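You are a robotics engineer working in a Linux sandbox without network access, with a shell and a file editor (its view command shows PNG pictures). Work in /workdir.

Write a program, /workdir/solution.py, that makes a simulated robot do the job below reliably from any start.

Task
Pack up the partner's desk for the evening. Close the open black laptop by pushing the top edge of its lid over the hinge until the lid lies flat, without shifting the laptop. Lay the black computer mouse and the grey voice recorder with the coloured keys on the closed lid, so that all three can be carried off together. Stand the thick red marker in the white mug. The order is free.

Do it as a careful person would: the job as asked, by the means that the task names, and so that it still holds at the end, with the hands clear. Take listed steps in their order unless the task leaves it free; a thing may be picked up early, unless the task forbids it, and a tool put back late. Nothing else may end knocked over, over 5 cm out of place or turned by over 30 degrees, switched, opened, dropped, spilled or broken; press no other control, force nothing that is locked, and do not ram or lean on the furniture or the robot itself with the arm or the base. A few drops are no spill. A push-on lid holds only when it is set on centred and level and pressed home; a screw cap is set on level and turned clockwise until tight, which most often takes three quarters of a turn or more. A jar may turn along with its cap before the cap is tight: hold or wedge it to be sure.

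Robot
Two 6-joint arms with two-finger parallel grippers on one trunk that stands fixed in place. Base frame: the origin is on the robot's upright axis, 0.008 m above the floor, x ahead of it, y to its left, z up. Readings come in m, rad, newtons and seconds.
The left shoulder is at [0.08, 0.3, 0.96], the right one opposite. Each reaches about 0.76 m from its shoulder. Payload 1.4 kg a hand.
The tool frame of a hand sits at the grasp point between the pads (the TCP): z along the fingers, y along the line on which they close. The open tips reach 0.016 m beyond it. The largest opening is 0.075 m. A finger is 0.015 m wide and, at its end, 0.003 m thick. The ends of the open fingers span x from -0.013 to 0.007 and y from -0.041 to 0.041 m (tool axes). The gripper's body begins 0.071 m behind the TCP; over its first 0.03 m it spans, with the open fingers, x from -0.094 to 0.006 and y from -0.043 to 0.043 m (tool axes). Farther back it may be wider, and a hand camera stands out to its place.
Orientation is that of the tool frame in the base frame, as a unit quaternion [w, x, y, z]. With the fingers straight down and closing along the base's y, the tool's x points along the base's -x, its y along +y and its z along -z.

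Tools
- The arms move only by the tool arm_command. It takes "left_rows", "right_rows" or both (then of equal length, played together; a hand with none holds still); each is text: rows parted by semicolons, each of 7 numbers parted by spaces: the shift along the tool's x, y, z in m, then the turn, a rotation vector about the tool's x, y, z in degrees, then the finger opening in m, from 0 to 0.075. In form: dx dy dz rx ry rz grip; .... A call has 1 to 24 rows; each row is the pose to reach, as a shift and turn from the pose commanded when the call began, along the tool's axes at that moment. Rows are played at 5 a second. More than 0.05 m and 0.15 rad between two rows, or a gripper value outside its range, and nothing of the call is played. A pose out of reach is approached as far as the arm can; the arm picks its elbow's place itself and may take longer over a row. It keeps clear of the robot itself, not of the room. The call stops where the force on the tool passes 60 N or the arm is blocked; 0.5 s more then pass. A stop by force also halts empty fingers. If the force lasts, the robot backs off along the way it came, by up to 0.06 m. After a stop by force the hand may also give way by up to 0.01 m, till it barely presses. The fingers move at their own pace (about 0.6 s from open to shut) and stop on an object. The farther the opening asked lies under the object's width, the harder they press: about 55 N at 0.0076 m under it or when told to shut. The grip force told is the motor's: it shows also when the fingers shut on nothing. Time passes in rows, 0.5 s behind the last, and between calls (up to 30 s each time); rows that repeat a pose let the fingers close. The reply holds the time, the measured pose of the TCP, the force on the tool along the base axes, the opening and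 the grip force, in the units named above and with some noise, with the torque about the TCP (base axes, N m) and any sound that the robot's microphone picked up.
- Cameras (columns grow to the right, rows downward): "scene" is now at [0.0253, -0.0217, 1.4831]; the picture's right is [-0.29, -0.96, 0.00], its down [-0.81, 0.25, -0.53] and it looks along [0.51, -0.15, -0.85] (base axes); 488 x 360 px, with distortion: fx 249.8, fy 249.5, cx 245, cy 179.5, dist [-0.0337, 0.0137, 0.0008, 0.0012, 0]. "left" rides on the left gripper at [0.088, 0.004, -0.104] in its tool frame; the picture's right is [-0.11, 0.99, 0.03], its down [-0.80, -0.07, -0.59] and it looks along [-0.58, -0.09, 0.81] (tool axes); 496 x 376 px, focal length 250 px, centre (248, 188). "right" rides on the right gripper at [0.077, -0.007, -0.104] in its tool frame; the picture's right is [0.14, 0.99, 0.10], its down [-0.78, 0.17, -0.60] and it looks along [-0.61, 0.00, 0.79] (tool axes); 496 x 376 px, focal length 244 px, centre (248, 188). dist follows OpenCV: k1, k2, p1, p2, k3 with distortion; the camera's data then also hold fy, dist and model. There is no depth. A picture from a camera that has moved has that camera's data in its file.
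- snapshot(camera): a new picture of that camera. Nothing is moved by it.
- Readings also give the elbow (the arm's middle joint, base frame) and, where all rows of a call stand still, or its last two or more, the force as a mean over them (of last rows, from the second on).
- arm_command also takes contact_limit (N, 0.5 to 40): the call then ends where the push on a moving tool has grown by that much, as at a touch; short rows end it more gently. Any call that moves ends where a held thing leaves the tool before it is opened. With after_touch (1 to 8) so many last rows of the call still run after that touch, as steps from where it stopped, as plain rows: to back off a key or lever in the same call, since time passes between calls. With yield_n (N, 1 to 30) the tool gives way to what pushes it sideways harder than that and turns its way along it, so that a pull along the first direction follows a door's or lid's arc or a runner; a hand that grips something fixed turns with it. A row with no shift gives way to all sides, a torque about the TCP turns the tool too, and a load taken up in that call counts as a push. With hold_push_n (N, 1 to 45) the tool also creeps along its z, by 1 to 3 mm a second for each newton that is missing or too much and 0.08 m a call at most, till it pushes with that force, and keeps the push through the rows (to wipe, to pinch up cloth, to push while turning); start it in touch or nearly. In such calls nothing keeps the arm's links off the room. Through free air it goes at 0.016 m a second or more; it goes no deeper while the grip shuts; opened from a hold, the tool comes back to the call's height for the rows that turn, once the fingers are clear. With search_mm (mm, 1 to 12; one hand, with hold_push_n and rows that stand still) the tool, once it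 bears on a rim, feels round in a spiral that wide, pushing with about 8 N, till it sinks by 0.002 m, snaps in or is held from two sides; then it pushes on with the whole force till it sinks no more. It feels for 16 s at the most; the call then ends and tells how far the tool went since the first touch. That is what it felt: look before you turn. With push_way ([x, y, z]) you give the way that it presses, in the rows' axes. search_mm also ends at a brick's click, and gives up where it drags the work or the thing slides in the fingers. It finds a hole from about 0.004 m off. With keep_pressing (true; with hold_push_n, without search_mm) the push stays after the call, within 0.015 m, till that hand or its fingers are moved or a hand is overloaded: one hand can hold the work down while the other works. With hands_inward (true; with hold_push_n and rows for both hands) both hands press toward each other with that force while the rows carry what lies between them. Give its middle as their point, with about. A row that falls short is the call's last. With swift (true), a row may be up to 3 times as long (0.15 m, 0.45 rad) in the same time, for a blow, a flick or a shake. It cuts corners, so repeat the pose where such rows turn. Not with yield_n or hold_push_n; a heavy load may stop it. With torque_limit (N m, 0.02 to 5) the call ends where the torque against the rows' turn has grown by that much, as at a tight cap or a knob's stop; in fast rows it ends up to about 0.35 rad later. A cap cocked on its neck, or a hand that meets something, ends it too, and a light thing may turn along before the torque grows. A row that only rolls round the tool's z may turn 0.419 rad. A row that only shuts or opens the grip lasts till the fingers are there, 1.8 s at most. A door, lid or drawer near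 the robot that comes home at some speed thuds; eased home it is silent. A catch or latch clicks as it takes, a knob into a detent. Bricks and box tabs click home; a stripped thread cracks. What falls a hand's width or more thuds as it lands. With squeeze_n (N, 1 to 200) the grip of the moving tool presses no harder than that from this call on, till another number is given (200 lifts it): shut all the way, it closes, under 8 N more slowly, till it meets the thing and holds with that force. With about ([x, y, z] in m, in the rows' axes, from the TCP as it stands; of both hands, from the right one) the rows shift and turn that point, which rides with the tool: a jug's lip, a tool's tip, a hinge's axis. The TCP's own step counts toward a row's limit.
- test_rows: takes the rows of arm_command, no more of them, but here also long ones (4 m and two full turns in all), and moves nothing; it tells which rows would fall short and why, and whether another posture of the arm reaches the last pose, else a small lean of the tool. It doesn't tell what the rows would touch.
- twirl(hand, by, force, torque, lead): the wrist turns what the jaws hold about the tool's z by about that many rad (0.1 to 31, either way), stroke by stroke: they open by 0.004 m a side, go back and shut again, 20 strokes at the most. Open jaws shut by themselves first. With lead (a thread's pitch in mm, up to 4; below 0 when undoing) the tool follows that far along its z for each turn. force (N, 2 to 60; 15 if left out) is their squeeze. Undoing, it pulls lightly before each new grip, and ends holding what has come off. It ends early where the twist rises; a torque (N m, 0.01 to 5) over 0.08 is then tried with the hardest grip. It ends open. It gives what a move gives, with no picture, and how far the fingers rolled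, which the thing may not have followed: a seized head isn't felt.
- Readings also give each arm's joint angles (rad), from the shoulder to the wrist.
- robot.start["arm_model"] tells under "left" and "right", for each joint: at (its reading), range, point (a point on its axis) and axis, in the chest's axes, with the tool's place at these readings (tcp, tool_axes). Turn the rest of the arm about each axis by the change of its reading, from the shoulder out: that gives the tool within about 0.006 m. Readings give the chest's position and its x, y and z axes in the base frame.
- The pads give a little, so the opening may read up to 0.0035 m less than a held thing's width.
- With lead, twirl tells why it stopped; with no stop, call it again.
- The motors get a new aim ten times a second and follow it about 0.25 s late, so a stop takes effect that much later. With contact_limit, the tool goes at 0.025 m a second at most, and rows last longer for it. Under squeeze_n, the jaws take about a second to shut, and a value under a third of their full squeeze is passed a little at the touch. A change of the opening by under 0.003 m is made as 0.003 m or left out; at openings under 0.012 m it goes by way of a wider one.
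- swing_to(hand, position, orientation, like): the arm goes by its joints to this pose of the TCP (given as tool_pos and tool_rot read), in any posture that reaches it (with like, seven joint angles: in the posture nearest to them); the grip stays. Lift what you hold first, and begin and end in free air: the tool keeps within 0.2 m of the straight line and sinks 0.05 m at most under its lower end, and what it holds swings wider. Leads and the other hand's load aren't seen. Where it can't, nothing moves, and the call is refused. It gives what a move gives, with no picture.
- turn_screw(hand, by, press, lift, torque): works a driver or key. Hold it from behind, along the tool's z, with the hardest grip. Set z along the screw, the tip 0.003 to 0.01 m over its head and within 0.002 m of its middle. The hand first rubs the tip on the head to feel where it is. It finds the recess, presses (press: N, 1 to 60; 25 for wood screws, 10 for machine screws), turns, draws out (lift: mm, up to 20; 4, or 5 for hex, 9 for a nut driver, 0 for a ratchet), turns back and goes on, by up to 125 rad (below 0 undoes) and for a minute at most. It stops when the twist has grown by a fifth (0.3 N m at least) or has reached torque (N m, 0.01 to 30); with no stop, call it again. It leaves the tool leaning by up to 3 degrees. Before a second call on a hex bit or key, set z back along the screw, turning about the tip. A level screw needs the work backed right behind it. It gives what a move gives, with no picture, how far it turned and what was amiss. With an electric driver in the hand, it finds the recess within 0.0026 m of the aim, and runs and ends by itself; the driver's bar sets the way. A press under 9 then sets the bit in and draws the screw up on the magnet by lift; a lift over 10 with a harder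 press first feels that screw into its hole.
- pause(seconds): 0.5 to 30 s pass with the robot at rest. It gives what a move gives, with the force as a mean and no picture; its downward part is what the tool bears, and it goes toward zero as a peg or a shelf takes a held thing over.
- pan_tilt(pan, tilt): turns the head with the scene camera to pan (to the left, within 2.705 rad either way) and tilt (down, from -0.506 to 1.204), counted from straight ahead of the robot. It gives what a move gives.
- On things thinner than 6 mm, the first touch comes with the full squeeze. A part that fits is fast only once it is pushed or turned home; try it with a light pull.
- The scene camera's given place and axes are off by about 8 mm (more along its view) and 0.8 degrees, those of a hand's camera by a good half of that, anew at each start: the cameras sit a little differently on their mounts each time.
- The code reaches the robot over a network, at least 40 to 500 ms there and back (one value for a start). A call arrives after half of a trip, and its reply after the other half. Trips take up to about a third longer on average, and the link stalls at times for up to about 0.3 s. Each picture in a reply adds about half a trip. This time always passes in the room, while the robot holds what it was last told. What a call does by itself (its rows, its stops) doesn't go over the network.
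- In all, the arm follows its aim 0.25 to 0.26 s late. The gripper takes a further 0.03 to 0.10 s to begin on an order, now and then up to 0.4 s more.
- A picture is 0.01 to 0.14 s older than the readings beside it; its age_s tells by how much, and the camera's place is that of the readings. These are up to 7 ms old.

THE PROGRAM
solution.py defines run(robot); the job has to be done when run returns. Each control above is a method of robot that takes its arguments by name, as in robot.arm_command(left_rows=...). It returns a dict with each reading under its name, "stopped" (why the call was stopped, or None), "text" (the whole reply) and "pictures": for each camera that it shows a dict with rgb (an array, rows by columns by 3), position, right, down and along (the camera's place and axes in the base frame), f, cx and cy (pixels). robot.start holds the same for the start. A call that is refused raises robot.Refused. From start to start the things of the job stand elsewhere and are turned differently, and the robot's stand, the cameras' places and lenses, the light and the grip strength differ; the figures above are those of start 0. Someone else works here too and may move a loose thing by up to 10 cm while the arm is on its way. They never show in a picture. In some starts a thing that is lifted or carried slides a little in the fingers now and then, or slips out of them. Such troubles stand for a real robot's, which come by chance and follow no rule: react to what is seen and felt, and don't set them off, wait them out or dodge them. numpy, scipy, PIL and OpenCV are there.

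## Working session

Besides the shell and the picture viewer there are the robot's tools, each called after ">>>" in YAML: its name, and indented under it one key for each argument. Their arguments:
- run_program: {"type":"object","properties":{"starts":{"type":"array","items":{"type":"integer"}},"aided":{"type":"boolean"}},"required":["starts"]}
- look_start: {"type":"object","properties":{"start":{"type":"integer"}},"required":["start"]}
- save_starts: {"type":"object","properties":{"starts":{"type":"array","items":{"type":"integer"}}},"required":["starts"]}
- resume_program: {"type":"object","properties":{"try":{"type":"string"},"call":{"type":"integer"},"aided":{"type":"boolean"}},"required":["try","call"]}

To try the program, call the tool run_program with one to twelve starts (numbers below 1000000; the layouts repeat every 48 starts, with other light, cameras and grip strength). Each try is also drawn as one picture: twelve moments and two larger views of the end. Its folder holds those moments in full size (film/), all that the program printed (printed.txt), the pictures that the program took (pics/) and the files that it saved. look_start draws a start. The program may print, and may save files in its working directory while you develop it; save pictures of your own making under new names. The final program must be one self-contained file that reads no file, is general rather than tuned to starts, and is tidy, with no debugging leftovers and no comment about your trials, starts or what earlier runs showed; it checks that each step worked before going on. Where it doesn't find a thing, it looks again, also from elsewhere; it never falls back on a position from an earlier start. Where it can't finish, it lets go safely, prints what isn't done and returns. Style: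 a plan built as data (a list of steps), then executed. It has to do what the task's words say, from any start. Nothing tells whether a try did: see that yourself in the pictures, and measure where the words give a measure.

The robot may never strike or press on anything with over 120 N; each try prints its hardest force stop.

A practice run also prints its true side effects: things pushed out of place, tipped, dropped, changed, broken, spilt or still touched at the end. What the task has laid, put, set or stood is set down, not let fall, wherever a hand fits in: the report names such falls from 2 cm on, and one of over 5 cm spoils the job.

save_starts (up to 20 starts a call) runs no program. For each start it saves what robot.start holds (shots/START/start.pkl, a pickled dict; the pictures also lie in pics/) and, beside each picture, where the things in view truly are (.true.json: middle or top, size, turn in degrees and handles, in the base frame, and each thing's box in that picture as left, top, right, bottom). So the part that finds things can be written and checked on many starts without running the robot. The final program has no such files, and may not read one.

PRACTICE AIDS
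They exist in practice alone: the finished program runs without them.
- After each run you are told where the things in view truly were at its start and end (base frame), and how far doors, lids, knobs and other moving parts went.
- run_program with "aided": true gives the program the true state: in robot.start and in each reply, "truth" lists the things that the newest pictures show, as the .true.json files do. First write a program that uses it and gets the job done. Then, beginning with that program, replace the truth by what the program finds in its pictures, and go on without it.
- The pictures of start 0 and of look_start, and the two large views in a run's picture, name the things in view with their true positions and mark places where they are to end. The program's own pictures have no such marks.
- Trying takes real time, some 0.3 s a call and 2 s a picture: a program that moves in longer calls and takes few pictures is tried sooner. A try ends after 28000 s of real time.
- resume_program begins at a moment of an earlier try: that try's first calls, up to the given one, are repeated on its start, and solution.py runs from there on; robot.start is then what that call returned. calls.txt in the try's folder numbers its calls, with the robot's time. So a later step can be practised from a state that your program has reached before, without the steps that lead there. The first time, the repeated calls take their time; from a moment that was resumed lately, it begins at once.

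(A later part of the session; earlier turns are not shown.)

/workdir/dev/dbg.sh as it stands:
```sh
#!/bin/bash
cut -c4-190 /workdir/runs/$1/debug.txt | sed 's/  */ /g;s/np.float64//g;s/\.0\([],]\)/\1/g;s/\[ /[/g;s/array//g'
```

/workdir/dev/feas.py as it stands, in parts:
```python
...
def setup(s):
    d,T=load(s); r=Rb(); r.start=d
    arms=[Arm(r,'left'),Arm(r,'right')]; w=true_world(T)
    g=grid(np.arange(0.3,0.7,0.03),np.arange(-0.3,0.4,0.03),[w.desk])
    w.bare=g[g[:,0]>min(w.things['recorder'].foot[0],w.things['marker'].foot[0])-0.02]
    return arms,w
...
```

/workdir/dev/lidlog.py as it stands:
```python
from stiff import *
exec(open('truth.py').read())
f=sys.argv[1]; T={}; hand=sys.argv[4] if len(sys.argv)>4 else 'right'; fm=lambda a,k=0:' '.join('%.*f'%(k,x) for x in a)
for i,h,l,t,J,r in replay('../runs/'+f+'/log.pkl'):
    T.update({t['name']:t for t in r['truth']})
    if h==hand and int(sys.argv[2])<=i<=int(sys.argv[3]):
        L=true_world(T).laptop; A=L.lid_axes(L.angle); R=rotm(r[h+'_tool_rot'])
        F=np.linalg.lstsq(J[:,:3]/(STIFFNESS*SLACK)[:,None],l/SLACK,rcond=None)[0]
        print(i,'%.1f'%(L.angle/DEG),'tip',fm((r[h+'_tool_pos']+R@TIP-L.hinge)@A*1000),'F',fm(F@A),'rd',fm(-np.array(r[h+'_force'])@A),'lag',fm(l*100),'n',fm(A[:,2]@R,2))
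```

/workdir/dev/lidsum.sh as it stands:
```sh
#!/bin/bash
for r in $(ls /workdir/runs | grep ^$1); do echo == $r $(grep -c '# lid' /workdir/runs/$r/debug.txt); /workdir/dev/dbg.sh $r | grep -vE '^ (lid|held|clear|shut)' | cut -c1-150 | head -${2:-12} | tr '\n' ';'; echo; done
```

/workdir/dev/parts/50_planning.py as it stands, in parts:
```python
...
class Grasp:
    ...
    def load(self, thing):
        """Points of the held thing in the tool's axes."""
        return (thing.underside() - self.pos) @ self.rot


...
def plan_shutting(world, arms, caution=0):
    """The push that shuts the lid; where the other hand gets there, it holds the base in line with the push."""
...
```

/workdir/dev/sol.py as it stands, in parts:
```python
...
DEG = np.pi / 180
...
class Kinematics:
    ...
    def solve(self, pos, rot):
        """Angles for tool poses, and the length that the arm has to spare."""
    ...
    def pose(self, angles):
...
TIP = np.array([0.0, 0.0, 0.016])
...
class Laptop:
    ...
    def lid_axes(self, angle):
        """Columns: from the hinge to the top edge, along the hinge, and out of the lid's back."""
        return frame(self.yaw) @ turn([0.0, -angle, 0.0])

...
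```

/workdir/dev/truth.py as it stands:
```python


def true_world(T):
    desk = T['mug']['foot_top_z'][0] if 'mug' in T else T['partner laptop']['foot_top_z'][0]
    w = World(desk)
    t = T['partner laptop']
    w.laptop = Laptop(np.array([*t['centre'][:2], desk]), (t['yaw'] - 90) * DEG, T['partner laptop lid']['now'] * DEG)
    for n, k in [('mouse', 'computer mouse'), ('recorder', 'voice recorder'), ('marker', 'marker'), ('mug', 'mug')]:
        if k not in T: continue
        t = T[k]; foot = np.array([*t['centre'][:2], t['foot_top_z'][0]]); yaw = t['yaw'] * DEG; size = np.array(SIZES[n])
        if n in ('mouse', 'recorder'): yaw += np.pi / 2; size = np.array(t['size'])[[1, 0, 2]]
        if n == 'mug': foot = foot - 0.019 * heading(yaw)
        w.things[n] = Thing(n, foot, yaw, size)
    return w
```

>>> run_program:
  starts: [4,16,15,7,9,2]
  aided: true

```text
start 4: the program ran to its end; ended at 233 s after 197 calls; force stops 0; side effects: none; picture: runs/022_start4/film.png
truly, at the start (base frame, m): partner laptop lid middle [0.682, -0.181, 0.898], turned to 101.5 degrees (shut 0.0, open 105.0); computer mouse middle [0.642, 0.173, 0.776], turned 101.0 degrees; partner laptop middle [0.536, -0.175, 0.766], turned -92.0 degrees; voice recorder middle [0.458, 0.126, 0.769], turned 97.0 degrees; marker middle [0.517, 0.249, 0.767], turned -71.0 degrees; mug middle [0.624, 0.305, 0.806], turned 178.0 degrees; partner laptop print key middle [0.574, -0.326, 0.772], slid to -0.0 (shut 0.0, open 0.002); voice recorder record key middle [0.462, 0.127, 0.782], slid to -0.0 (shut 0.0, open 0.002); voice recorder stop key middle [0.483, 0.13, 0.782], slid to -0.0 (shut 0.0, open 0.002); voice recorder play key middle [0.505, 0.132, 0.782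], slid to -0.0 (shut 0.0, open 0.002); partner laptop power key middle [0.628, -0.328, 0.772], slid to -0.0 (shut 0.0, open 0.002)
truly, at the end (base frame, m): partner laptop lid middle [0.626, -0.179, 0.896], turned to 74.8 degrees (shut 0.0, open 105.0); computer mouse middle [0.642, 0.173, 0.776], turned 101.0 degrees; partner laptop middle [0.536, -0.175, 0.766], turned -92.0 degrees; voice recorder middle [0.458, 0.126, 0.769], turned 97.0 degrees; marker middle [0.517, 0.249, 0.767], turned -71.0 degrees; mug middle [0.624, 0.305, 0.806], turned 178.0 degrees; partner laptop print key middle [0.574, -0.326, 0.773], slid to -0.0 (shut 0.0, open 0.002); voice recorder record key middle [0.462, 0.127, 0.782], slid to -0.0 (shut 0.0, open 0.002)
truly, parts that move: partner laptop lid turns from 0 (shut) to 105 (open) degrees: 101.5 at the start, 74.8 to 101.6 on the way, 74.8 at the end; partner laptop print key slides from 0 (shut) to 2 (open) mm: -0 at the start, -0 to -0 on the way, -0 at the end; voice recorder record key slides from 0 (shut) to 2 (open) mm: -0 at the start, -0 to -0 on the way, -0 at the end; voice recorder stop key slides from 0 (shut) to 2 (open) mm: -0 at the start, -0 to -0 on the way, -0 at the end; voice recorder play key slides from 0 (shut) to 2 (open) mm: -0 at the start, -0 to -0 on the way, -0 at the end; partner laptop power key slides from 0 (shut) to 2 (open) mm: -0 at the start, -0 to -0 on the way, -0 at the end
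the left arm did not get to where it was sent
the left arm did not get to where it was sent
the left arm did not get to where it was sent

start 16: the program ran to its end; ended at 381 s after 433 calls; force stops 0; side effects: none; picture: runs/022_start16/film.png
truly, at the start (base frame, m): partner laptop lid middle [0.669, -0.204, 0.881], turned to 105.0 degrees (shut 0.0, open 105.0); computer mouse middle [0.607, 0.12, 0.762], turned 174.0 degrees; partner laptop middle [0.517, -0.194, 0.751], turned -94.0 degrees; voice recorder middle [0.425, 0.215, 0.755], turned -172.0 degrees; marker middle [0.396, 0.359, 0.753], turned -28.0 degrees; mug middle [0.546, 0.306, 0.791], turned 110.0 degrees; voice recorder play key middle [0.418, 0.262, 0.767], slid to -0.0 (shut 0.0, open 0.002); voice recorder stop key middle [0.421, 0.24, 0.767], slid to -0.0 (shut 0.0, open 0.002); voice recorder record key middle [0.424, 0.219, 0.767], slid to -0.0 (shut 0.0, open 0.002); partner laptop print key middle [0.55, -0.346, 0.758], slid to -0.0 (shut 0.0, open 0.002); partner laptop power key middle [0.603, -0.35, 0.758], slid to -0.0 (shut 0.0, open 0.002); court diary middle [0.825, 0.208, 0.784], turned -72.0 degrees; summons sheet middle [0.761, 0.52, 0.744], its own corners [[0.599, 0.602, 0.744], [0.63, 0.394, 0.744], [0.924, 0.439, 0.744], [0.892, 0.646, 0.744]], 100% lying open
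truly, at the end (base frame, m): partner laptop lid middle [0.7, -0.193, 0.881], turned to 106.2 degrees (shut 0.0, open 105.0); computer mouse middle [0.607, 0.12, 0.762], turned 174.0 degrees; partner laptop middle [0.544, -0.195, 0.751], turned -89.0 degrees; voice recorder middle [0.425, 0.215, 0.755], turned -172.0 degrees; marker middle [0.396, 0.359, 0.753], turned -28.0 degrees; mug middle [0.546, 0.306, 0.791], turned 110.0 degrees; voice recorder play key middle [0.418, 0.262, 0.767], slid to -0.0 (shut 0.0, open 0.002); voice recorder stop key middle [0.421, 0.24, 0.767], slid to -0.0 (shut 0.0, open 0.002); voice recorder record key middle [0.424, 0.219, 0.767], slid to -0.0 (shut 0.0, open 0.002); partner laptop print key middle [0.59, -0.344, 0.758], slid to -0.0 (shut 0.0, open 0.002)
truly, parts that move: partner laptop lid turns from 0 (shut) to 105 (open) degrees: 105 at the start, 104.9 to 106.2 on the way, 106.2 at the end; voice recorder play key slides from 0 (shut) to 2 (open) mm: -0 at the start, -0 to -0 on the way, -0 at the end; voice recorder stop key slides from 0 (shut) to 2 (open) mm: -0 at the start, -0 to -0 on the way, -0 at the end; voice recorder record key slides from 0 (shut) to 2 (open) mm: -0 at the start, -0 to -0 on the way, -0 at the end; partner laptop print key slides from 0 (shut) to 2 (open) mm: -0 at the start, -0 to -0 on the way, -0 at the end; partner laptop power key slides from 0 (shut) to 2 (open) mm: -0 at the start, -0 to -0 on the way, -0 at the end
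the fingers slipped off the lid
the fingers slipped off the lid

start 15: the program ran to its end; ended at 216 s after 186 calls; force stops 0; side effects: none; picture: runs/022_start15/film.png
truly, at the start (base frame, m): partner laptop lid middle [0.519, -0.221, 0.892], turned to 101.0 degrees (shut 0.0, open 105.0); computer mouse middle [0.679, 0.148, 0.771], turned -156.0 degrees; partner laptop middle [0.656, -0.173, 0.76], turned 109.0 degrees; voice recorder middle [0.589, 0.135, 0.763], turned -8.0 degrees; marker middle [0.519, 0.171, 0.761], turned -86.0 degrees; mug middle [0.644, 0.323, 0.8], turned 28.0 degrees; partner laptop power key middle [0.515, -0.064, 0.767], slid to -0.0 (shut 0.0, open 0.002); voice recorder play key middle [0.583, 0.087, 0.776], slid to -0.0 (shut 0.0, open 0.002); partner laptop print key middle [0.566, -0.047, 0.767], slid to -0.0 (shut 0.0, open 0.002)
truly, at the end (base frame, m): partner laptop lid middle [0.657, -0.173, 0.778], turned to 1.8 degrees (shut 0.0, open 105.0); computer mouse middle [0.679, 0.148, 0.771], turned -156.0 degrees; partner laptop middle [0.656, -0.173, 0.76], turned 109.0 degrees; voice recorder middle [0.589, 0.135, 0.763], turned -8.0 degrees; marker middle [0.519, 0.171, 0.761], turned -86.0 degrees; mug middle [0.644, 0.323, 0.8], turned 28.0 degrees
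truly, parts that move: partner laptop lid turns from 0 (shut) to 105 (open) degrees: 101 at the start, 1.8 to 101 on the way, 1.8 at the end; partner laptop power key slides from 0 (shut) to 2 (open) mm: -0 at the start, -0 to -0 on the way, -0 at the end; voice recorder play key slides from 0 (shut) to 2 (open) mm: -0 at the start, -0 to -0 on the way, -0 at the end; partner laptop print key slides from 0 (shut) to 2 (open) mm: -0 at the start, -0 to -0 on the way, -0 at the end

start 7: the program ran to its end; ended at 135 s after 145 calls; force stops 0; side effects: none; picture: runs/022_start7/film.png
truly, at the start (base frame, m): partner laptop lid middle [0.476, -0.271, 0.885], turned to 105.0 degrees (shut 0.0, open 105.0); computer mouse middle [0.591, 0.054, 0.767], turned -90.0 degrees; partner laptop middle [0.49, -0.119, 0.755], turned 175.0 degrees; voice recorder middle [0.408, 0.135, 0.758], turned 91.0 degrees; marker middle [0.416, 0.276, 0.756], turned 173.0 degrees; mug middle [0.549, 0.222, 0.795], turned 63.0 degrees; voice recorder record key middle [0.412, 0.135, 0.771], slid to -0.0 (shut 0.0, open 0.002); voice recorder stop key middle [0.434, 0.135, 0.771], slid to -0.0 (shut 0.0, open 0.002); voice recorder play key middle [0.456, 0.135, 0.771], slid to -0.0 (shut 0.0, open 0.002); partner laptop power key middle [0.332, -0.202, 0.762], slid to -0.0 (shut 0.0, open 0.002); partner laptop print key middle [0.337, -0.149, 0.762], slid to -0.0 (shut 0.0, open 0.002); summons sheet middle [0.777, 0.434, 0.748], its own corners [[0.626, 0.535, 0.748], [0.632, 0.325, 0.748], [0.928, 0.333, 0.748], [0.923, 0.543, 0.747]], 100% lying open
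truly, at the end (base frame, m): partner laptop lid middle [0.49, -0.118, 0.769], turned to -0.0 degrees (shut 0.0, open 105.0); computer mouse middle [0.591, 0.054, 0.767], turned -90.0 degrees; partner laptop middle [0.49, -0.119, 0.755], turned 175.0 degrees; voice recorder middle [0.408, 0.135, 0.758], turned 91.0 degrees; marker middle [0.416, 0.276, 0.756], turned 173.0 degrees; mug middle [0.549, 0.222, 0.795], turned 63.0 degrees; voice recorder record key middle [0.412, 0.135, 0.771], slid to -0.0 (shut 0.0, open 0.002); voice recorder stop key middle [0.434, 0.135, 0.771], slid to -0.0 (shut 0.0, open 0.002); voice recorder play key middle [0.456, 0.135, 0.771], slid to -0.0 (shut 0.0, open 0.002)
truly, parts that move: partner laptop lid turns from 0 (shut) to 105 (open) degrees: 105 at the start, -0 to 105 on the way, -0 at the end; voice recorder record key slides from 0 (shut) to 2 (open) mm: -0 at the start, -0 to -0 on the way, -0 at the end; voice recorder stop key slides from 0 (shut) to 2 (open) mm: -0 at the start, -0 to -0 on the way, -0 at the end; voice recorder play key slides from 0 (shut) to 2 (open) mm: -0 at the start, -0 to -0 on the way, -0 at the end; partner laptop power key slides from 0 (shut) to 2 (open) mm: -0 at the start, -0 to -0 on the way, -0 at the end; partner laptop print key slides from 0 (shut) to 2 (open) mm: -0 at the start, -0 to -0 on the way, -0 at the end

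start 9: the program ran to its end; ended at 160 s after 127 calls; force stops 0; side effects: none; picture: runs/022_start9/film.png
truly, at the start (base frame, m): partner laptop lid middle [0.582, -0.206, 0.881], turned to 105.0 degrees (shut 0.0, open 105.0); computer mouse middle [0.643, 0.152, 0.762], turned 75.0 degrees; partner laptop middle [0.585, -0.054, 0.751], turned 179.0 degrees; voice recorder middle [0.477, 0.182, 0.755], turned 10.0 degrees; marker middle [0.443, 0.379, 0.753], turned 77.0 degrees; mug middle [0.526, 0.36, 0.791], turned -150.0 degrees; voice recorder record key middle [0.478, 0.178, 0.768], slid to -0.0 (shut 0.0, open 0.002); partner laptop power key middle [0.434, -0.148, 0.758], slid to -0.0 (shut 0.0, open 0.002); voice recorder stop key middle [0.482, 0.156, 0.768], slid to -0.0 (shut 0.0, open 0.002); voice recorder play key middle [0.485, 0.134, 0.768], slid to -0.0 (shut 0.0, open 0.002); partner laptop print key middle [0.435, -0.094, 0.758], slid to -0.0 (shut 0.0, open 0.002)
truly, at the end (base frame, m): partner laptop lid middle [0.585, -0.053, 0.765], turned to -0.0 degrees (shut 0.0, open 105.0); computer mouse middle [0.643, 0.152, 0.762], turned 75.0 degrees; partner laptop middle [0.585, -0.054, 0.751], turned 179.0 degrees; voice recorder middle [0.477, 0.182, 0.755], turned 10.0 degrees; marker middle [0.443, 0.379, 0.753], turned 77.0 degrees; mug middle [0.526, 0.36, 0.791], turned -150.0 degrees; voice recorder record key middle [0.478, 0.178, 0.768], slid to -0.0 (shut 0.0, open 0.002); voice recorder stop key middle [0.482, 0.156, 0.768], slid to -0.0 (shut 0.0, open 0.002)
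truly, parts that move: partner laptop lid turns from 0 (shut) to 105 (open) degrees: 105 at the start, -0 to 105 on the way, -0 at the end; voice recorder record key slides from 0 (shut) to 2 (open) mm: -0 at the start, -0 to -0 on the way, -0 at the end; partner laptop power key slides from 0 (shut) to 2 (open) mm: -0 at the start, -0 to -0 on the way, -0 at the end; voice recorder stop key slides from 0 (shut) to 2 (open) mm: -0 at the start, -0 to -0 on the way, -0 at the end; voice recorder play key slides from 0 (shut) to 2 (open) mm: -0 at the start, -0 to -0 on the way, -0 at the end; partner laptop print key slides from 0 (shut) to 2 (open) mm: -0 at the start, -0 to -0 on the way, -0 at the end

start 2: the program ran to its end; ended at 118 s after 120 calls; force stops 0; side effects: none; picture: runs/022_start2/film.png
truly, at the start (base frame, m): partner laptop lid middle [0.515, -0.251, 0.894], turned to 104.7 degrees (shut 0.0, open 105.0); computer mouse middle [0.642, 0.13, 0.775], turned -171.0 degrees; partner laptop middle [0.664, -0.223, 0.764], turned 101.0 degrees; voice recorder middle [0.464, 0.117, 0.767], turned 85.0 degrees; marker middle [0.509, 0.232, 0.765], turned -73.0 degrees; mug middle [0.605, 0.26, 0.804], turned 138.0 degrees; voice recorder record key middle [0.468, 0.117, 0.78], slid to -0.0 (shut 0.0, open 0.002); voice recorder stop key middle [0.49, 0.115, 0.78], slid to -0.0 (shut 0.0, open 0.002); voice recorder play key middle [0.512, 0.113, 0.78], slid to -0.0 (shut 0.0, open 0.002); partner laptop power key middle [0.542, -0.094, 0.771], slid to -0.0 (shut 0.0, open 0.002); partner laptop print key middle [0.594, -0.084, 0.771], slid to -0.0 (shut 0.0, open 0.002)
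truly, at the end (base frame, m): partner laptop lid middle [0.665, -0.223, 0.778], turned to -0.0 degrees (shut 0.0, open 105.0); computer mouse middle [0.642, 0.13, 0.775], turned -171.0 degrees; partner laptop middle [0.664, -0.223, 0.764], turned 100.0 degrees; voice recorder middle [0.464, 0.117, 0.767], turned 85.0 degrees; marker middle [0.509, 0.232, 0.765], turned -73.0 degrees; mug middle [0.605, 0.26, 0.804], turned 138.0 degrees; voice recorder record key middle [0.468, 0.117, 0.78], slid to -0.0 (shut 0.0, open 0.002)
truly, parts that move: partner laptop lid turns from 0 (shut) to 105 (open) degrees: 104.7 at the start, -0 to 104.7 on the way, -0 at the end; voice recorder record key slides from 0 (shut) to 2 (open) mm: -0 at the start, -0 to -0 on the way, -0 at the end; voice recorder stop key slides from 0 (shut) to 2 (open) mm: -0 at the start, -0 to -0 on the way, -0 at the end; voice recorder play key slides from 0 (shut) to 2 (open) mm: -0 at the start, -0 to -0 on the way, -0 at the end; partner laptop power key slides from 0 (shut) to 2 (open) mm: -0 at the start, -0 to -0 on the way, -0 at the end; partner laptop print key slides from 0 (shut) to 2 (open) mm: -0 at the start, -0 to -0 on the way, -0 at the end
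```

```bash
cd /workdir/dev && ./lidsum.sh 022
```

```text
== 022_start15 53
 plan right 1.0611 [17.81 49. 0. ]; miss -0.0031; end (48.2, [0, 0], 0, 0); plan right 0.5864 None; miss 0.0026; end (2.4, [0, 0], 0, 0); plan right 0.6739 None; miss 0.0087; end (2.1, [0, 0], 0, 0); plan right 0.732 None; miss 0.0083; end (1.8, [0, 0], 0, 0);
== 022_start16 125
 plan right 1.0841 [20.14 37. 0.55]; miss 0.0049; fingers slipped off the lid; end (105, [0, 0], 0, 0); plan right 1.2065 [18.83 37. 0.55]; miss 0.005; fingers slipped off the lid; end (104.9, [0, 0], 0, 0); plan right 2.054 [33.12 40.9 0.55]; miss 0.0021; end (105.9, [22, -2], 4, 0); plan right 2.291 [33.12 41.9 0.55];
== 022_start2 40
 plan right 1.1053 [10.99 72.7 0.55]; miss 0.0043; end (69.5, [0, 0], -1, 0); plan right 1.6244 None; miss -0.0013; end (-0, [0, 0], -1, 0);
== 022_start4 45
 plan right 1.0855 [20.23 37.5 0.55]; miss 0.028; end (74.8, [0, 0], 0, 0); plan right 0.7285 [20.23 38.8 0.55]; call 152 ['left hand out of reach, approached as far as the arm can: row 4 (row 4: the arm would meet the other arm; short by 0.008 m and 0.017 rad)'; left arm did not get to where it was sent; end (74.8, [0, 0], 0, 0); plan right 0.702 [18.89 38.8 0.55]; call 168 ['left hand out of reach, approached as far as the arm can: row 11 (row 11: the arm would meet the other arm; short by 0.004 m and 0.017 rad; left arm did not get to where it was sent; end (74.8, [0, 0], 0, 0); plan right 0.9334 [17.11 38.8 0. ];
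== 022_start7 48
 plan right 0.3575 [33.12 41. 0.55]; miss -0.0015; end (41.9, [0, 0], 0, 0); plan right 0.1985 None; miss 0.0004; end (-0, [0, 0], 0, 0);
== 022_start9 39
 plan right 0.3764 [33.12 41. 0.55]; miss -0.0013; end (41.4, [0, 0], 0, 0); plan right 0.1984 None; miss -0.001; end (-0, [0, 0], 0, 0);
```

```bash
cd /workdir/dev && ./dbg.sh 022_start4 | head -64 | cut -c1-100| grep -v held; echo; python3 lidlog.py 022_start16 8 90 | cut -c1-150 | head -30; ./dbg.sh 022_start15 | tail -42 | head -28 | cut -c1-100
```

```text
 clear_view []
 shut_lid []
 plan right 1.0855 [20.23 37.5 0.55]
 miss 0.028
 lid 101 [9. 1.] [-5. -1. -0.] 0 (101.6, [0, 0], 0, 0)
 lid 100 [5. 0.] [-5. -0. -2.] 0 (101.6, [0, 0], 0, 0)
 lid 99 [5. -1.] [-6. -0. -4.] 1 (101.6, [0, 0], 0, 0)
 lid 98 [5. -1.] [-8. -0. -6.] 0 (101.6, [0, 0], 0, 0)
 lid 98 [2. -1.] [-10. 0. -8.] 0 (101.5, [0, 0], 0, 0)
 lid 97 [2. -1.] [-12. 0. -11.] 1 (101.5, [0, 0], 0, 0)
 lid 97 [0. -2.] [-15. 1. -14.] 2 (101.4, [0, 0], 0, 0)
 lid 97 [-1. -2.] [-16. 0. -17.] 3 (101.2, [0, 0], 0, 0)
 lid 97 [-2. -3.] [-16. 0. -18.] 4 (100.9, [0, 0], 0, 0)
 lid 97 [-2. -3.] [-15. 0. -18.] 5 (100.4, [0, 0], 0, 0)
 lid 96 [-2. -3.] [-16. 0. -19.] 6 (100, [0, 0], 0, 0)
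 lid 95 [-2. -3.] [-14. 0. -18.] 0 (99.1, [0, 0], 0, 0)
 lid 95 [-1. -3.] [-14. 0. -19.] 1 (98.6, [0, 0], 0, 0)
 lid 94 [-1. -2.] [-14. 0. -19.] 2 (98.2, [0, 0], 0, 0)
 lid 93 [-1. -3.] [-14. 0. -19.] 3 (97.7, [0, 0], 0, 0)
 lid 93 [-2. -3.] [-14. 0. -19.] 4 (97.4, [0, 0], 0, 0)
 lid 93 [-1. -3.] [-14. 0. -19.] 5 (96.9, [0, 0], 0, 0)
 lid 93 [-1. -3.] [-14. 0. -20.] 6 (96.5, [0, 0], 0, 0)
 lid 92 [-1. -3.] [-13. -0. -19.] 0 (95.9, [0, 0], 0, 0)
 lid 91 [-2. -3.] [-13. -0. -19.] 0 (95.2, [0, 0], 0, 0)
 lid 90 [-2. -3.] [-13. -0. -19.] 0 (94.7, [0, 0], 0, 0)
 lid 89 [-2. -3.] [-13. -0. -20.] 0 (93.7, [0, 0], 0, 0)
 lid 89 [-3. -3.] [-12. -0. -19.] 1 (92.8, [0, 0], 0, 0)
 lid 87 [-1. -2.] [-12. -0. -20.] 0 (92.1, [0, 0], 0, 0)
 lid 86 [-1. -3.] [-11. -0. -19.] 0 (90.8, [0, 0], 0, 0)
 lid 85 [1. -3.] [-12. 0. -20.] 0 (90.2, [0, 0], 0, 0)
 lid 84 [1. -2.] [-11. -0. -19.] 0 (88.9, [0, 0], 0, 0)
 lid 83 [1. -2.] [-10. -0. -19.] 0 (87.4, [0, 0], 0, 0)
 lid 82 [1. -2.] [-10. 0. -20.] 0 (86.7, [0, 0], 0, 0)
 lid 81 [-0. -2.] [-10. -0. -20.] 1 (86.1, [0, 0], 0, 0)
 lid 81 [1. -1.] [-10. -0. -19.] 0 (85.2, [0, 0], 0, 0)
 lid 80 [1. -1.] [-9. 0. -19.] 0 (84.3, [0, 0], 0, 0)
 lid 78 [1. -1.] [-9. -0. -19.] 0 (83, [0, 0], 0, 0)
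 lid 77 [2. -0.] [-9. -0. -19.] 0 (81.4, [0, 0], 0, 0)
 lid 75 [1. 0.] [-9. -0. -19.] 0 (79.4, [0, 0], 0, 0)
 lid 73 [1. 1.] [-9. -0. -19.] 0 (77.7, [0, 0], 0, 0)
 lid 71 [2. 1.] [-9. -0. -19.] 0 (75.7, [0, 0], 0, 0)
 lid 71 [2. 1.] [-9. -0. -18.] 1 (75.4, [0, 0], 0, 0)
 lid 71 [3. 2.] [-10. -0. -18.] 2 (75.3, [0, 0], 0, 0)
 lid 71 [3. 1.] [-10. -0. -17.] 3 (75.3, [0, 0], 0, 0)
 lid 71 [3. 2.] [-10. -0. -17.] 4 (75.2, [0, 0], 0, 0)
 lid 71 [2. 2.] [-10. -0. -17.] 5 (75.1, [0, 0], 0, 0)
 lid 71 [2. 2.] [-10. -0. -17.] 6 (75, [0, 0], 0, 0)
 lid 71 [2. 2.] [-10. -0. -17.] 7 (75, [0, 0], 0, 0)

8 105.0 tip 293 82 20 F 1 -0 0 rd 3 0 6 lag 0 -1 3 -1 -1 1 n -0.39 0.40 0.83
18 105.0 tip 260 83 35 F 0 -0 -1 rd 1 -1 2 lag 0 -1 -1 0 -1 1 n -0.39 0.42 0.82
20 105.0 tip 239 81 24 F -4 0 -2 rd -8 -1 -13 lag 0 1 2 9 -0 -0 n -0.40 0.38 0.83
24 105.0 tip 238 81 20 F -4 -0 -2 rd 1 2 10 lag 0 4 1 9 -1 -1 n -0.39 0.42 0.82
26 105.0 tip 237 79 18 F -5 1 -6 rd -10 -1 -13 lag 0 2 3 14 -2 -2 n -0.40 0.42 0.81
30 105.0 tip 234 77 13 F -9 -0 -7 rd -11 -1 -12 lag 1 5 6 21 -3 -3 n -0.40 0.43 0.81
32 105.0 tip 135 65 -25 F -1 -0 -1 rd 1 1 2 lag 0 1 -2 3 -1 -1 n -0.30 0.74 0.60
33 105.0 tip 135 65 -25 F 0 0 0 rd 1 1 6 lag -0 -0 0 -1 -0 -0 n -0.29 0.74 0.60
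34 105.0 tip 164 68 -11 F -0 -1 1 rd 6 2 13 lag 0 1 -1 0 0 1 n -0.30 0.74 0.61
35 105.0 tip 204 67 -20 F -0 -1 1 rd 2 0 1 lag 0 -0 2 -1 0 0 n -0.30 0.73 0.61
36 105.0 tip 156 209 -173 F 1 1 -1 rd -4 -1 -4 lag -0 -1 0 1 1 -1 n -0.41 0.64 0.65
37 105.0 tip 92 263 -433 F -1 0 0 rd 0 -1 -1 lag -0 -0 1 0 0 -1 n -0.68 0.57 0.46
44 105.0 tip 204 240 -172 F -1 -1 1 rd 6 2 6 lag 1 1 -1 -1 -1 1 n -0.33 0.55 0.77
45 105.0 tip 293 82 18 F -2 -0 -1 rd 2 0 6 lag 0 5 -8 4 -1 0 n -0.39 0.41 0.83
52 105.0 tip 270 83 31 F 0 -1 0 rd -1 -1 0 lag 0 1 1 -1 -1 0 n -0.39 0.41 0.82
54 105.0 tip 239 80 24 F -3 0 -2 rd -7 -1 -9 lag 0 1 3 8 -0 -1 n -0.40 0.38 0.83
58 105.0 tip 237 81 21 F -7 -0 -3 rd -5 2 4 lag 0 6 2 14 1 -2 n -0.40 0.41 0.82
60 105.0 tip 237 80 19 F -6 0 -5 rd -7 0 -4 lag 0 3 4 15 -1 -2 n -0.39 0.43 0.81
64 105.0 tip 234 79 18 F -10 0 -8 rd -12 -0 -10 lag 1 4 8 23 -2 -4 n -0.40 0.43 0.81
66 104.9 tip 232 78 16 F -14 0 -10 rd -15 -0 -15 lag 1 7 8 32 -2 -5 n -0.40 0.43 0.81
70 104.9 tip 88 63 -35 F -0 -0 -2 rd 2 -1 -2 lag 1 -2 0 3 -1 -1 n -0.25 0.83 0.50
71 104.9 tip 86 65 -37 F -0 -1 1 rd 2 2 9 lag 0 -0 0 -1 0 0 n -0.24 0.84 0.49
72 104.9 tip 120 66 -28 F -1 -1 1 rd 4 3 12 lag 1 1 -1 -0 0 1 n -0.25 0.83 0.50
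73 104.9 tip 160 66 -37 F -1 -1 1 rd 4 2 9 lag 1 1 1 -1 0 1 n -0.26 0.82 0.51
74 104.9 tip 217 181 -218 F 0 1 -0 rd -6 -2 -6 lag -0 -1 1 -0 1 -1 n -0.42 0.69 0.58
75 104.9 tip 92 262 -434 F -0 0 -0 rd -3 -3 -1 lag 0 -0 0 -0 0 -0 n -0.68 0.57 0.46
83 104.9 tip 215 189 -110 F 0 -1 1 rd 4 1 7 lag 0 1 -1 -1 -1 0 n -0.30 0.29 0.91
84 104.9 tip 296 -77 18 F -0 -0 -1 rd -1 -1 4 lag 0 2 -2 0 -1 0 n -0.64 -0.14 0.75
 plan right 0.5864 None
 miss 0.0026
 lid 48 [-5. 2.] [-0. -0. -3.] 1 (48.2, [0, 0], 0, 0)
 lid 48 [-6. 2.] [-2. -0. -6.] 2 (48.2, [0, 0], 0, 0)
 lid 48 [-7. 3.] [-3. -0. -9.] 3 (48.1, [0, 0], 0, 0)
 lid 48 [-8. 4.] [-5. -0. -12.] 4 (48.1, [0, 0], 0, 0)
 lid 47 [-9. 4.] [-6. -0. -15.] 5 (48, [0, 0], 0, 0)
 lid 47 [-9. 4.] [-7. -0. -17.] 6 (48, [0, 0], 0, 0)
 lid 47 [-11. 5.] [-8. -0. -20.] 7 (47.9, [0, 0], 0, 0)
 lid 46 [-11. 5.] [-9. 0. -22.] 0 (46.2, [0, 0], 0, 0)
 lid 42 [-14. 5.] [-8. 0. -22.] 0 (43, [0, 0], 0, 0)
 lid 39 [-14. 5.] [-7. 0. -23.] 0 (39.3, [0, 0], 0, 0)
 lid 33 [-15. 5.] [-5. 0. -23.] 0 (33.8, [0, 0], 0, 0)
 lid 27 [-15. 5.] [-3. 0. -23.] 0 (27.7, [0, 0], 0, 0)
 lid 22 [-16. 5.] [-1. 0. -23.] 0 (21.9, [0, 0], 0, 0)
 lid 15 [-16. 5.] [0. 0. -24.] 0 (16.2, [0, 0], 0, 0)
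 lid 7 [-16. 5.] [1. -0. -22.] 0 (10.3, [0, 0], 0, 0)
 lid 6 [-16. 5.] [3. -0. -20.] 0 (7.5, [0, 0], 0, 0)
 lid 4 [-18. 5.] [4. -1. -22.] 0 (6.2, [0, 0], 0, 0)
 lid 3 [-19. 5.] [4. -0. -22.] 0 (4.8, [0, 0], 0, 0)
 lid 3 [-18. 5.] [4. -1. -22.] 1 (4.3, [0, 0], 0, 0)
 lid 2 [-17. 6.] [4. -0. -21.] 0 (3.2, [0, 0], 0, 0)
 lid 1 [-18. 6.] [4. -1. -21.] 1 (2.8, [0, 0], 0, 0)
 lid 1 [-18. 5.] [4. -1. -21.] 2 (2.7, [0, 0], 0, 0)
 lid 1 [-18. 5.] [4. -1. -22.] 3 (2.4, [0, 0], 0, 0)
 end (2.4, [0, 0], 0, 0)
 plan right 0.6739 None
 miss 0.0087
```

```bash
cd /workdir/dev && cat > t1.py <<'EOF'
from feas import *
for s in map(int,sys.argv[1:]):
    arms,w=setup(s); p=plan_shutting(w,arms); L=w.laptop
    for nm,q,ang in [('above',p.above,L.angle),('behind',p.behind,L.angle)]+[('%d'%i,p.path[i],p.arc[i]) for i in range(0,len(p.path),8)]:
        pos,rot=p.arm.kin.pose(q); A=L.lid_axes(ang)
        print(nm,round(ang/DEG),np.round((pos+rot@TIP-L.hinge)@A*1000),np.round(rot[:,2]@A,2),'spare %.3f'%p.arm.kin.solve(pos,rot)[1],np.round(q,2), nm.isdigit() and (round(p.leans[int(nm)]/DEG),round(p.caps[int(nm)//8])))
EOF
python3 t1.py 16 4
```

```text
above 105 [289.  79.  20.] [-0.32 -0.48  0.82] spare 0.001 [-0.19 -0.46  0.12  1.02 -0.59  1.61] False
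behind 105 [266.  80.  32.] [-0.32 -0.48  0.82] spare 0.005 [-0.19 -0.49  0.29  0.88 -0.59  1.61] False
0 105 [233.  80.  20.] [-0.32 -0.48  0.82] spare 0.034 [-0.2  -0.67  0.73  0.62 -0.6   1.6 ] (49, 13)
8 98 [231.  80.  18.] [-0.52 -0.48  0.71] spare 0.032 [-0.2  -0.72  0.7   0.85 -0.6   1.6 ] (39, 16)
16 91 [231.  80.  18.] [-0.68 -0.49  0.54] spare 0.026 [-0.21 -0.73  0.64  1.09 -0.6   1.6 ] (37, 17)
24 85 [230.  80.  19.] [-0.79 -0.51  0.34] spare 0.019 [-0.22 -0.72  0.54  1.32 -0.6   1.61] (34, 18)
32 78 [229.  80.  20.] [-0.83 -0.51  0.21] spare 0.034 [-0.22 -0.82  0.73  1.3  -0.6   1.61] (25, 19)
40 71 [226.  80.  21.] [-0.85 -0.52  0.03] spare 0.040 [-0.23 -0.86  0.79  1.37 -0.6   1.61] (26, 20)
48 64 [223.  80.  20.] [-0.83 -0.53 -0.15] spare 0.048 [-0.24 -0.89  0.87  1.43 -0.6   1.61] (26, 21)
56 57 [220.  80.  18.] [-0.79 -0.54 -0.28] spare 0.067 [-0.25 -0.96  1.03  1.39 -0.6   1.61] (18, 22)
64 51 [218.  80.  15.] [-0.74 -0.54 -0.4 ] spare 0.087 [-0.26 -1.01  1.18  1.34 -0.6   1.62] (24, 24)
72 44 [217.  80.  13.] [-0.69 -0.54 -0.48] spare 0.115 [-0.27 -1.08  1.36  1.23 -0.6   1.62] (24, 25)
80 37 [215.  80.  10.] [-0.63 -0.54 -0.56] spare 0.142 [-0.28 -1.12  1.52  1.11 -0.6   1.62] (24, 27)
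above 102 [289.  80.  26.] [-0.29 -0.48  0.83] spare 0.001 [-0.15 -0.47  0.12  0.92 -0.59  1.61] False
behind 102 [266.  80.  31.] [-0.29 -0.48  0.83] spare 0.009 [-0.15 -0.54  0.37  0.75 -0.59  1.61] False
0 102 [233.  80.  20.] [-0.29 -0.48  0.83] spare 0.035 [-0.15 -0.68  0.75  0.51 -0.6   1.6 ] (50, 12)
8 95 [231.  80.  18.] [-0.49 -0.48  0.73] spare 0.034 [-0.16 -0.74  0.73  0.74 -0.6   1.6 ] (40, 16)
16 89 [231.  80.  17.] [-0.6  -0.48  0.64] spare 0.049 [-0.16 -0.84  0.87  0.75 -0.6   1.6 ] (32, 17)
24 82 [230.  80.  18.] [-0.74 -0.49  0.46] spare 0.042 [-0.17 -0.86  0.81  0.98 -0.6   1.61] (30, 18)
32 76 [229.  80.  19.] [-0.82 -0.5   0.26] spare 0.035 [-0.18 -0.84  0.74  1.2  -0.6   1.61] (28, 19)
40 69 [227.  80.  20.] [-0.85 -0.52  0.04] spare 0.028 [-0.18 -0.81  0.66  1.4  -0.6   1.61] (26, 20)
48 63 [224.  80.  20.] [-0.84 -0.53 -0.13] spare 0.034 [-0.19 -0.84  0.73  1.46 -0.6   1.61] (27, 21)
56 57 [221.  80.  18.] [-0.8  -0.53 -0.26] spare 0.052 [-0.2  -0.91  0.9   1.41 -0.6   1.61] (18, 22)
64 50 [219.  80.  15.] [-0.75 -0.54 -0.38] spare 0.070 [-0.2  -0.96  1.05  1.37 -0.6   1.61] (16, 23)
72 44 [217.  80.  12.] [-0.68 -0.55 -0.49] spare 0.087 [-0.21 -1.    1.18  1.33 -0.6   1.61] (24, 25)
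80 37 [216.  80.   9.] [-0.62 -0.54 -0.56] spare 0.112 [-0.22 -1.05  1.34  1.22 -0.6   1.62] (24, 27)
```

```bash
cd /workdir/dev && python3 - <<'EOF'
import pickle
log=pickle.load(open('../runs/022_start4/log.pkl','rb'))
for i,(n,kw,r) in enumerate(log):
    if n=='test_rows' and 'short' in r['text'] and i<125: print(i,r['text'][:200])
EOF
python3 lidlog.py 022_start4 92 125 | cut -c1-150
```

```text
93 88.9 tip 253 78 0 F -12 -0 -18 rd -10 -1 -15 lag 2 7 6 41 0 -7 n -0.23 0.78 0.59
95 87.4 tip 253 78 1 F -12 -0 -18 rd -7 1 -7 lag 1 8 5 41 1 -7 n -0.20 0.81 0.55
97 86.7 tip 252 78 1 F -12 -0 -19 rd -10 -1 -15 lag 1 6 7 42 2 -8 n -0.18 0.83 0.53
99 86.1 tip 252 79 2 F -12 0 -19 rd -8 0 -11 lag 1 7 7 42 3 -8 n -0.17 0.84 0.51
101 85.2 tip 252 79 3 F -11 0 -19 rd -7 1 -9 lag 1 7 7 41 3 -7 n -0.15 0.86 0.48
103 84.3 tip 251 79 3 F -11 -0 -18 rd -8 1 -8 lag 1 7 8 40 4 -7 n -0.13 0.88 0.45
105 83.0 tip 251 80 4 F -11 -0 -18 rd -9 0 -12 lag 1 7 8 39 5 -8 n -0.10 0.91 0.41
109 81.4 tip 250 80 5 F -10 -0 -18 rd -6 2 -7 lag 1 8 6 39 7 -7 n -0.06 0.93 0.37
111 79.4 tip 248 81 6 F -10 -0 -18 rd -8 1 -9 lag 1 8 6 38 8 -7 n -0.02 0.95 0.30
113 77.7 tip 247 81 6 F -10 -0 -19 rd -8 1 -13 lag 1 8 6 38 11 -7 n 0.02 0.97 0.25
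115 75.7 tip 246 81 5 F -10 -0 -18 rd -9 0 -12 lag 1 8 6 37 12 -7 n 0.07 0.98 0.18
117 75.4 tip 246 82 7 F -11 -0 -17 rd -8 1 -8 lag 1 8 6 33 14 -6 n 0.08 0.98 0.17
119 75.3 tip 246 81 8 F -11 -0 -17 rd -7 1 -7 lag 1 9 6 33 14 -7 n 0.08 0.98 0.17
121 75.3 tip 246 82 8 F -11 -0 -16 rd -7 2 -6 lag 1 8 7 32 14 -6 n 0.07 0.98 0.16
125 75.2 tip 245 82 7 F -11 -0 -16 rd -10 0 -12 lag 1 8 7 32 14 -6 n 0.08 0.98 0.16
```

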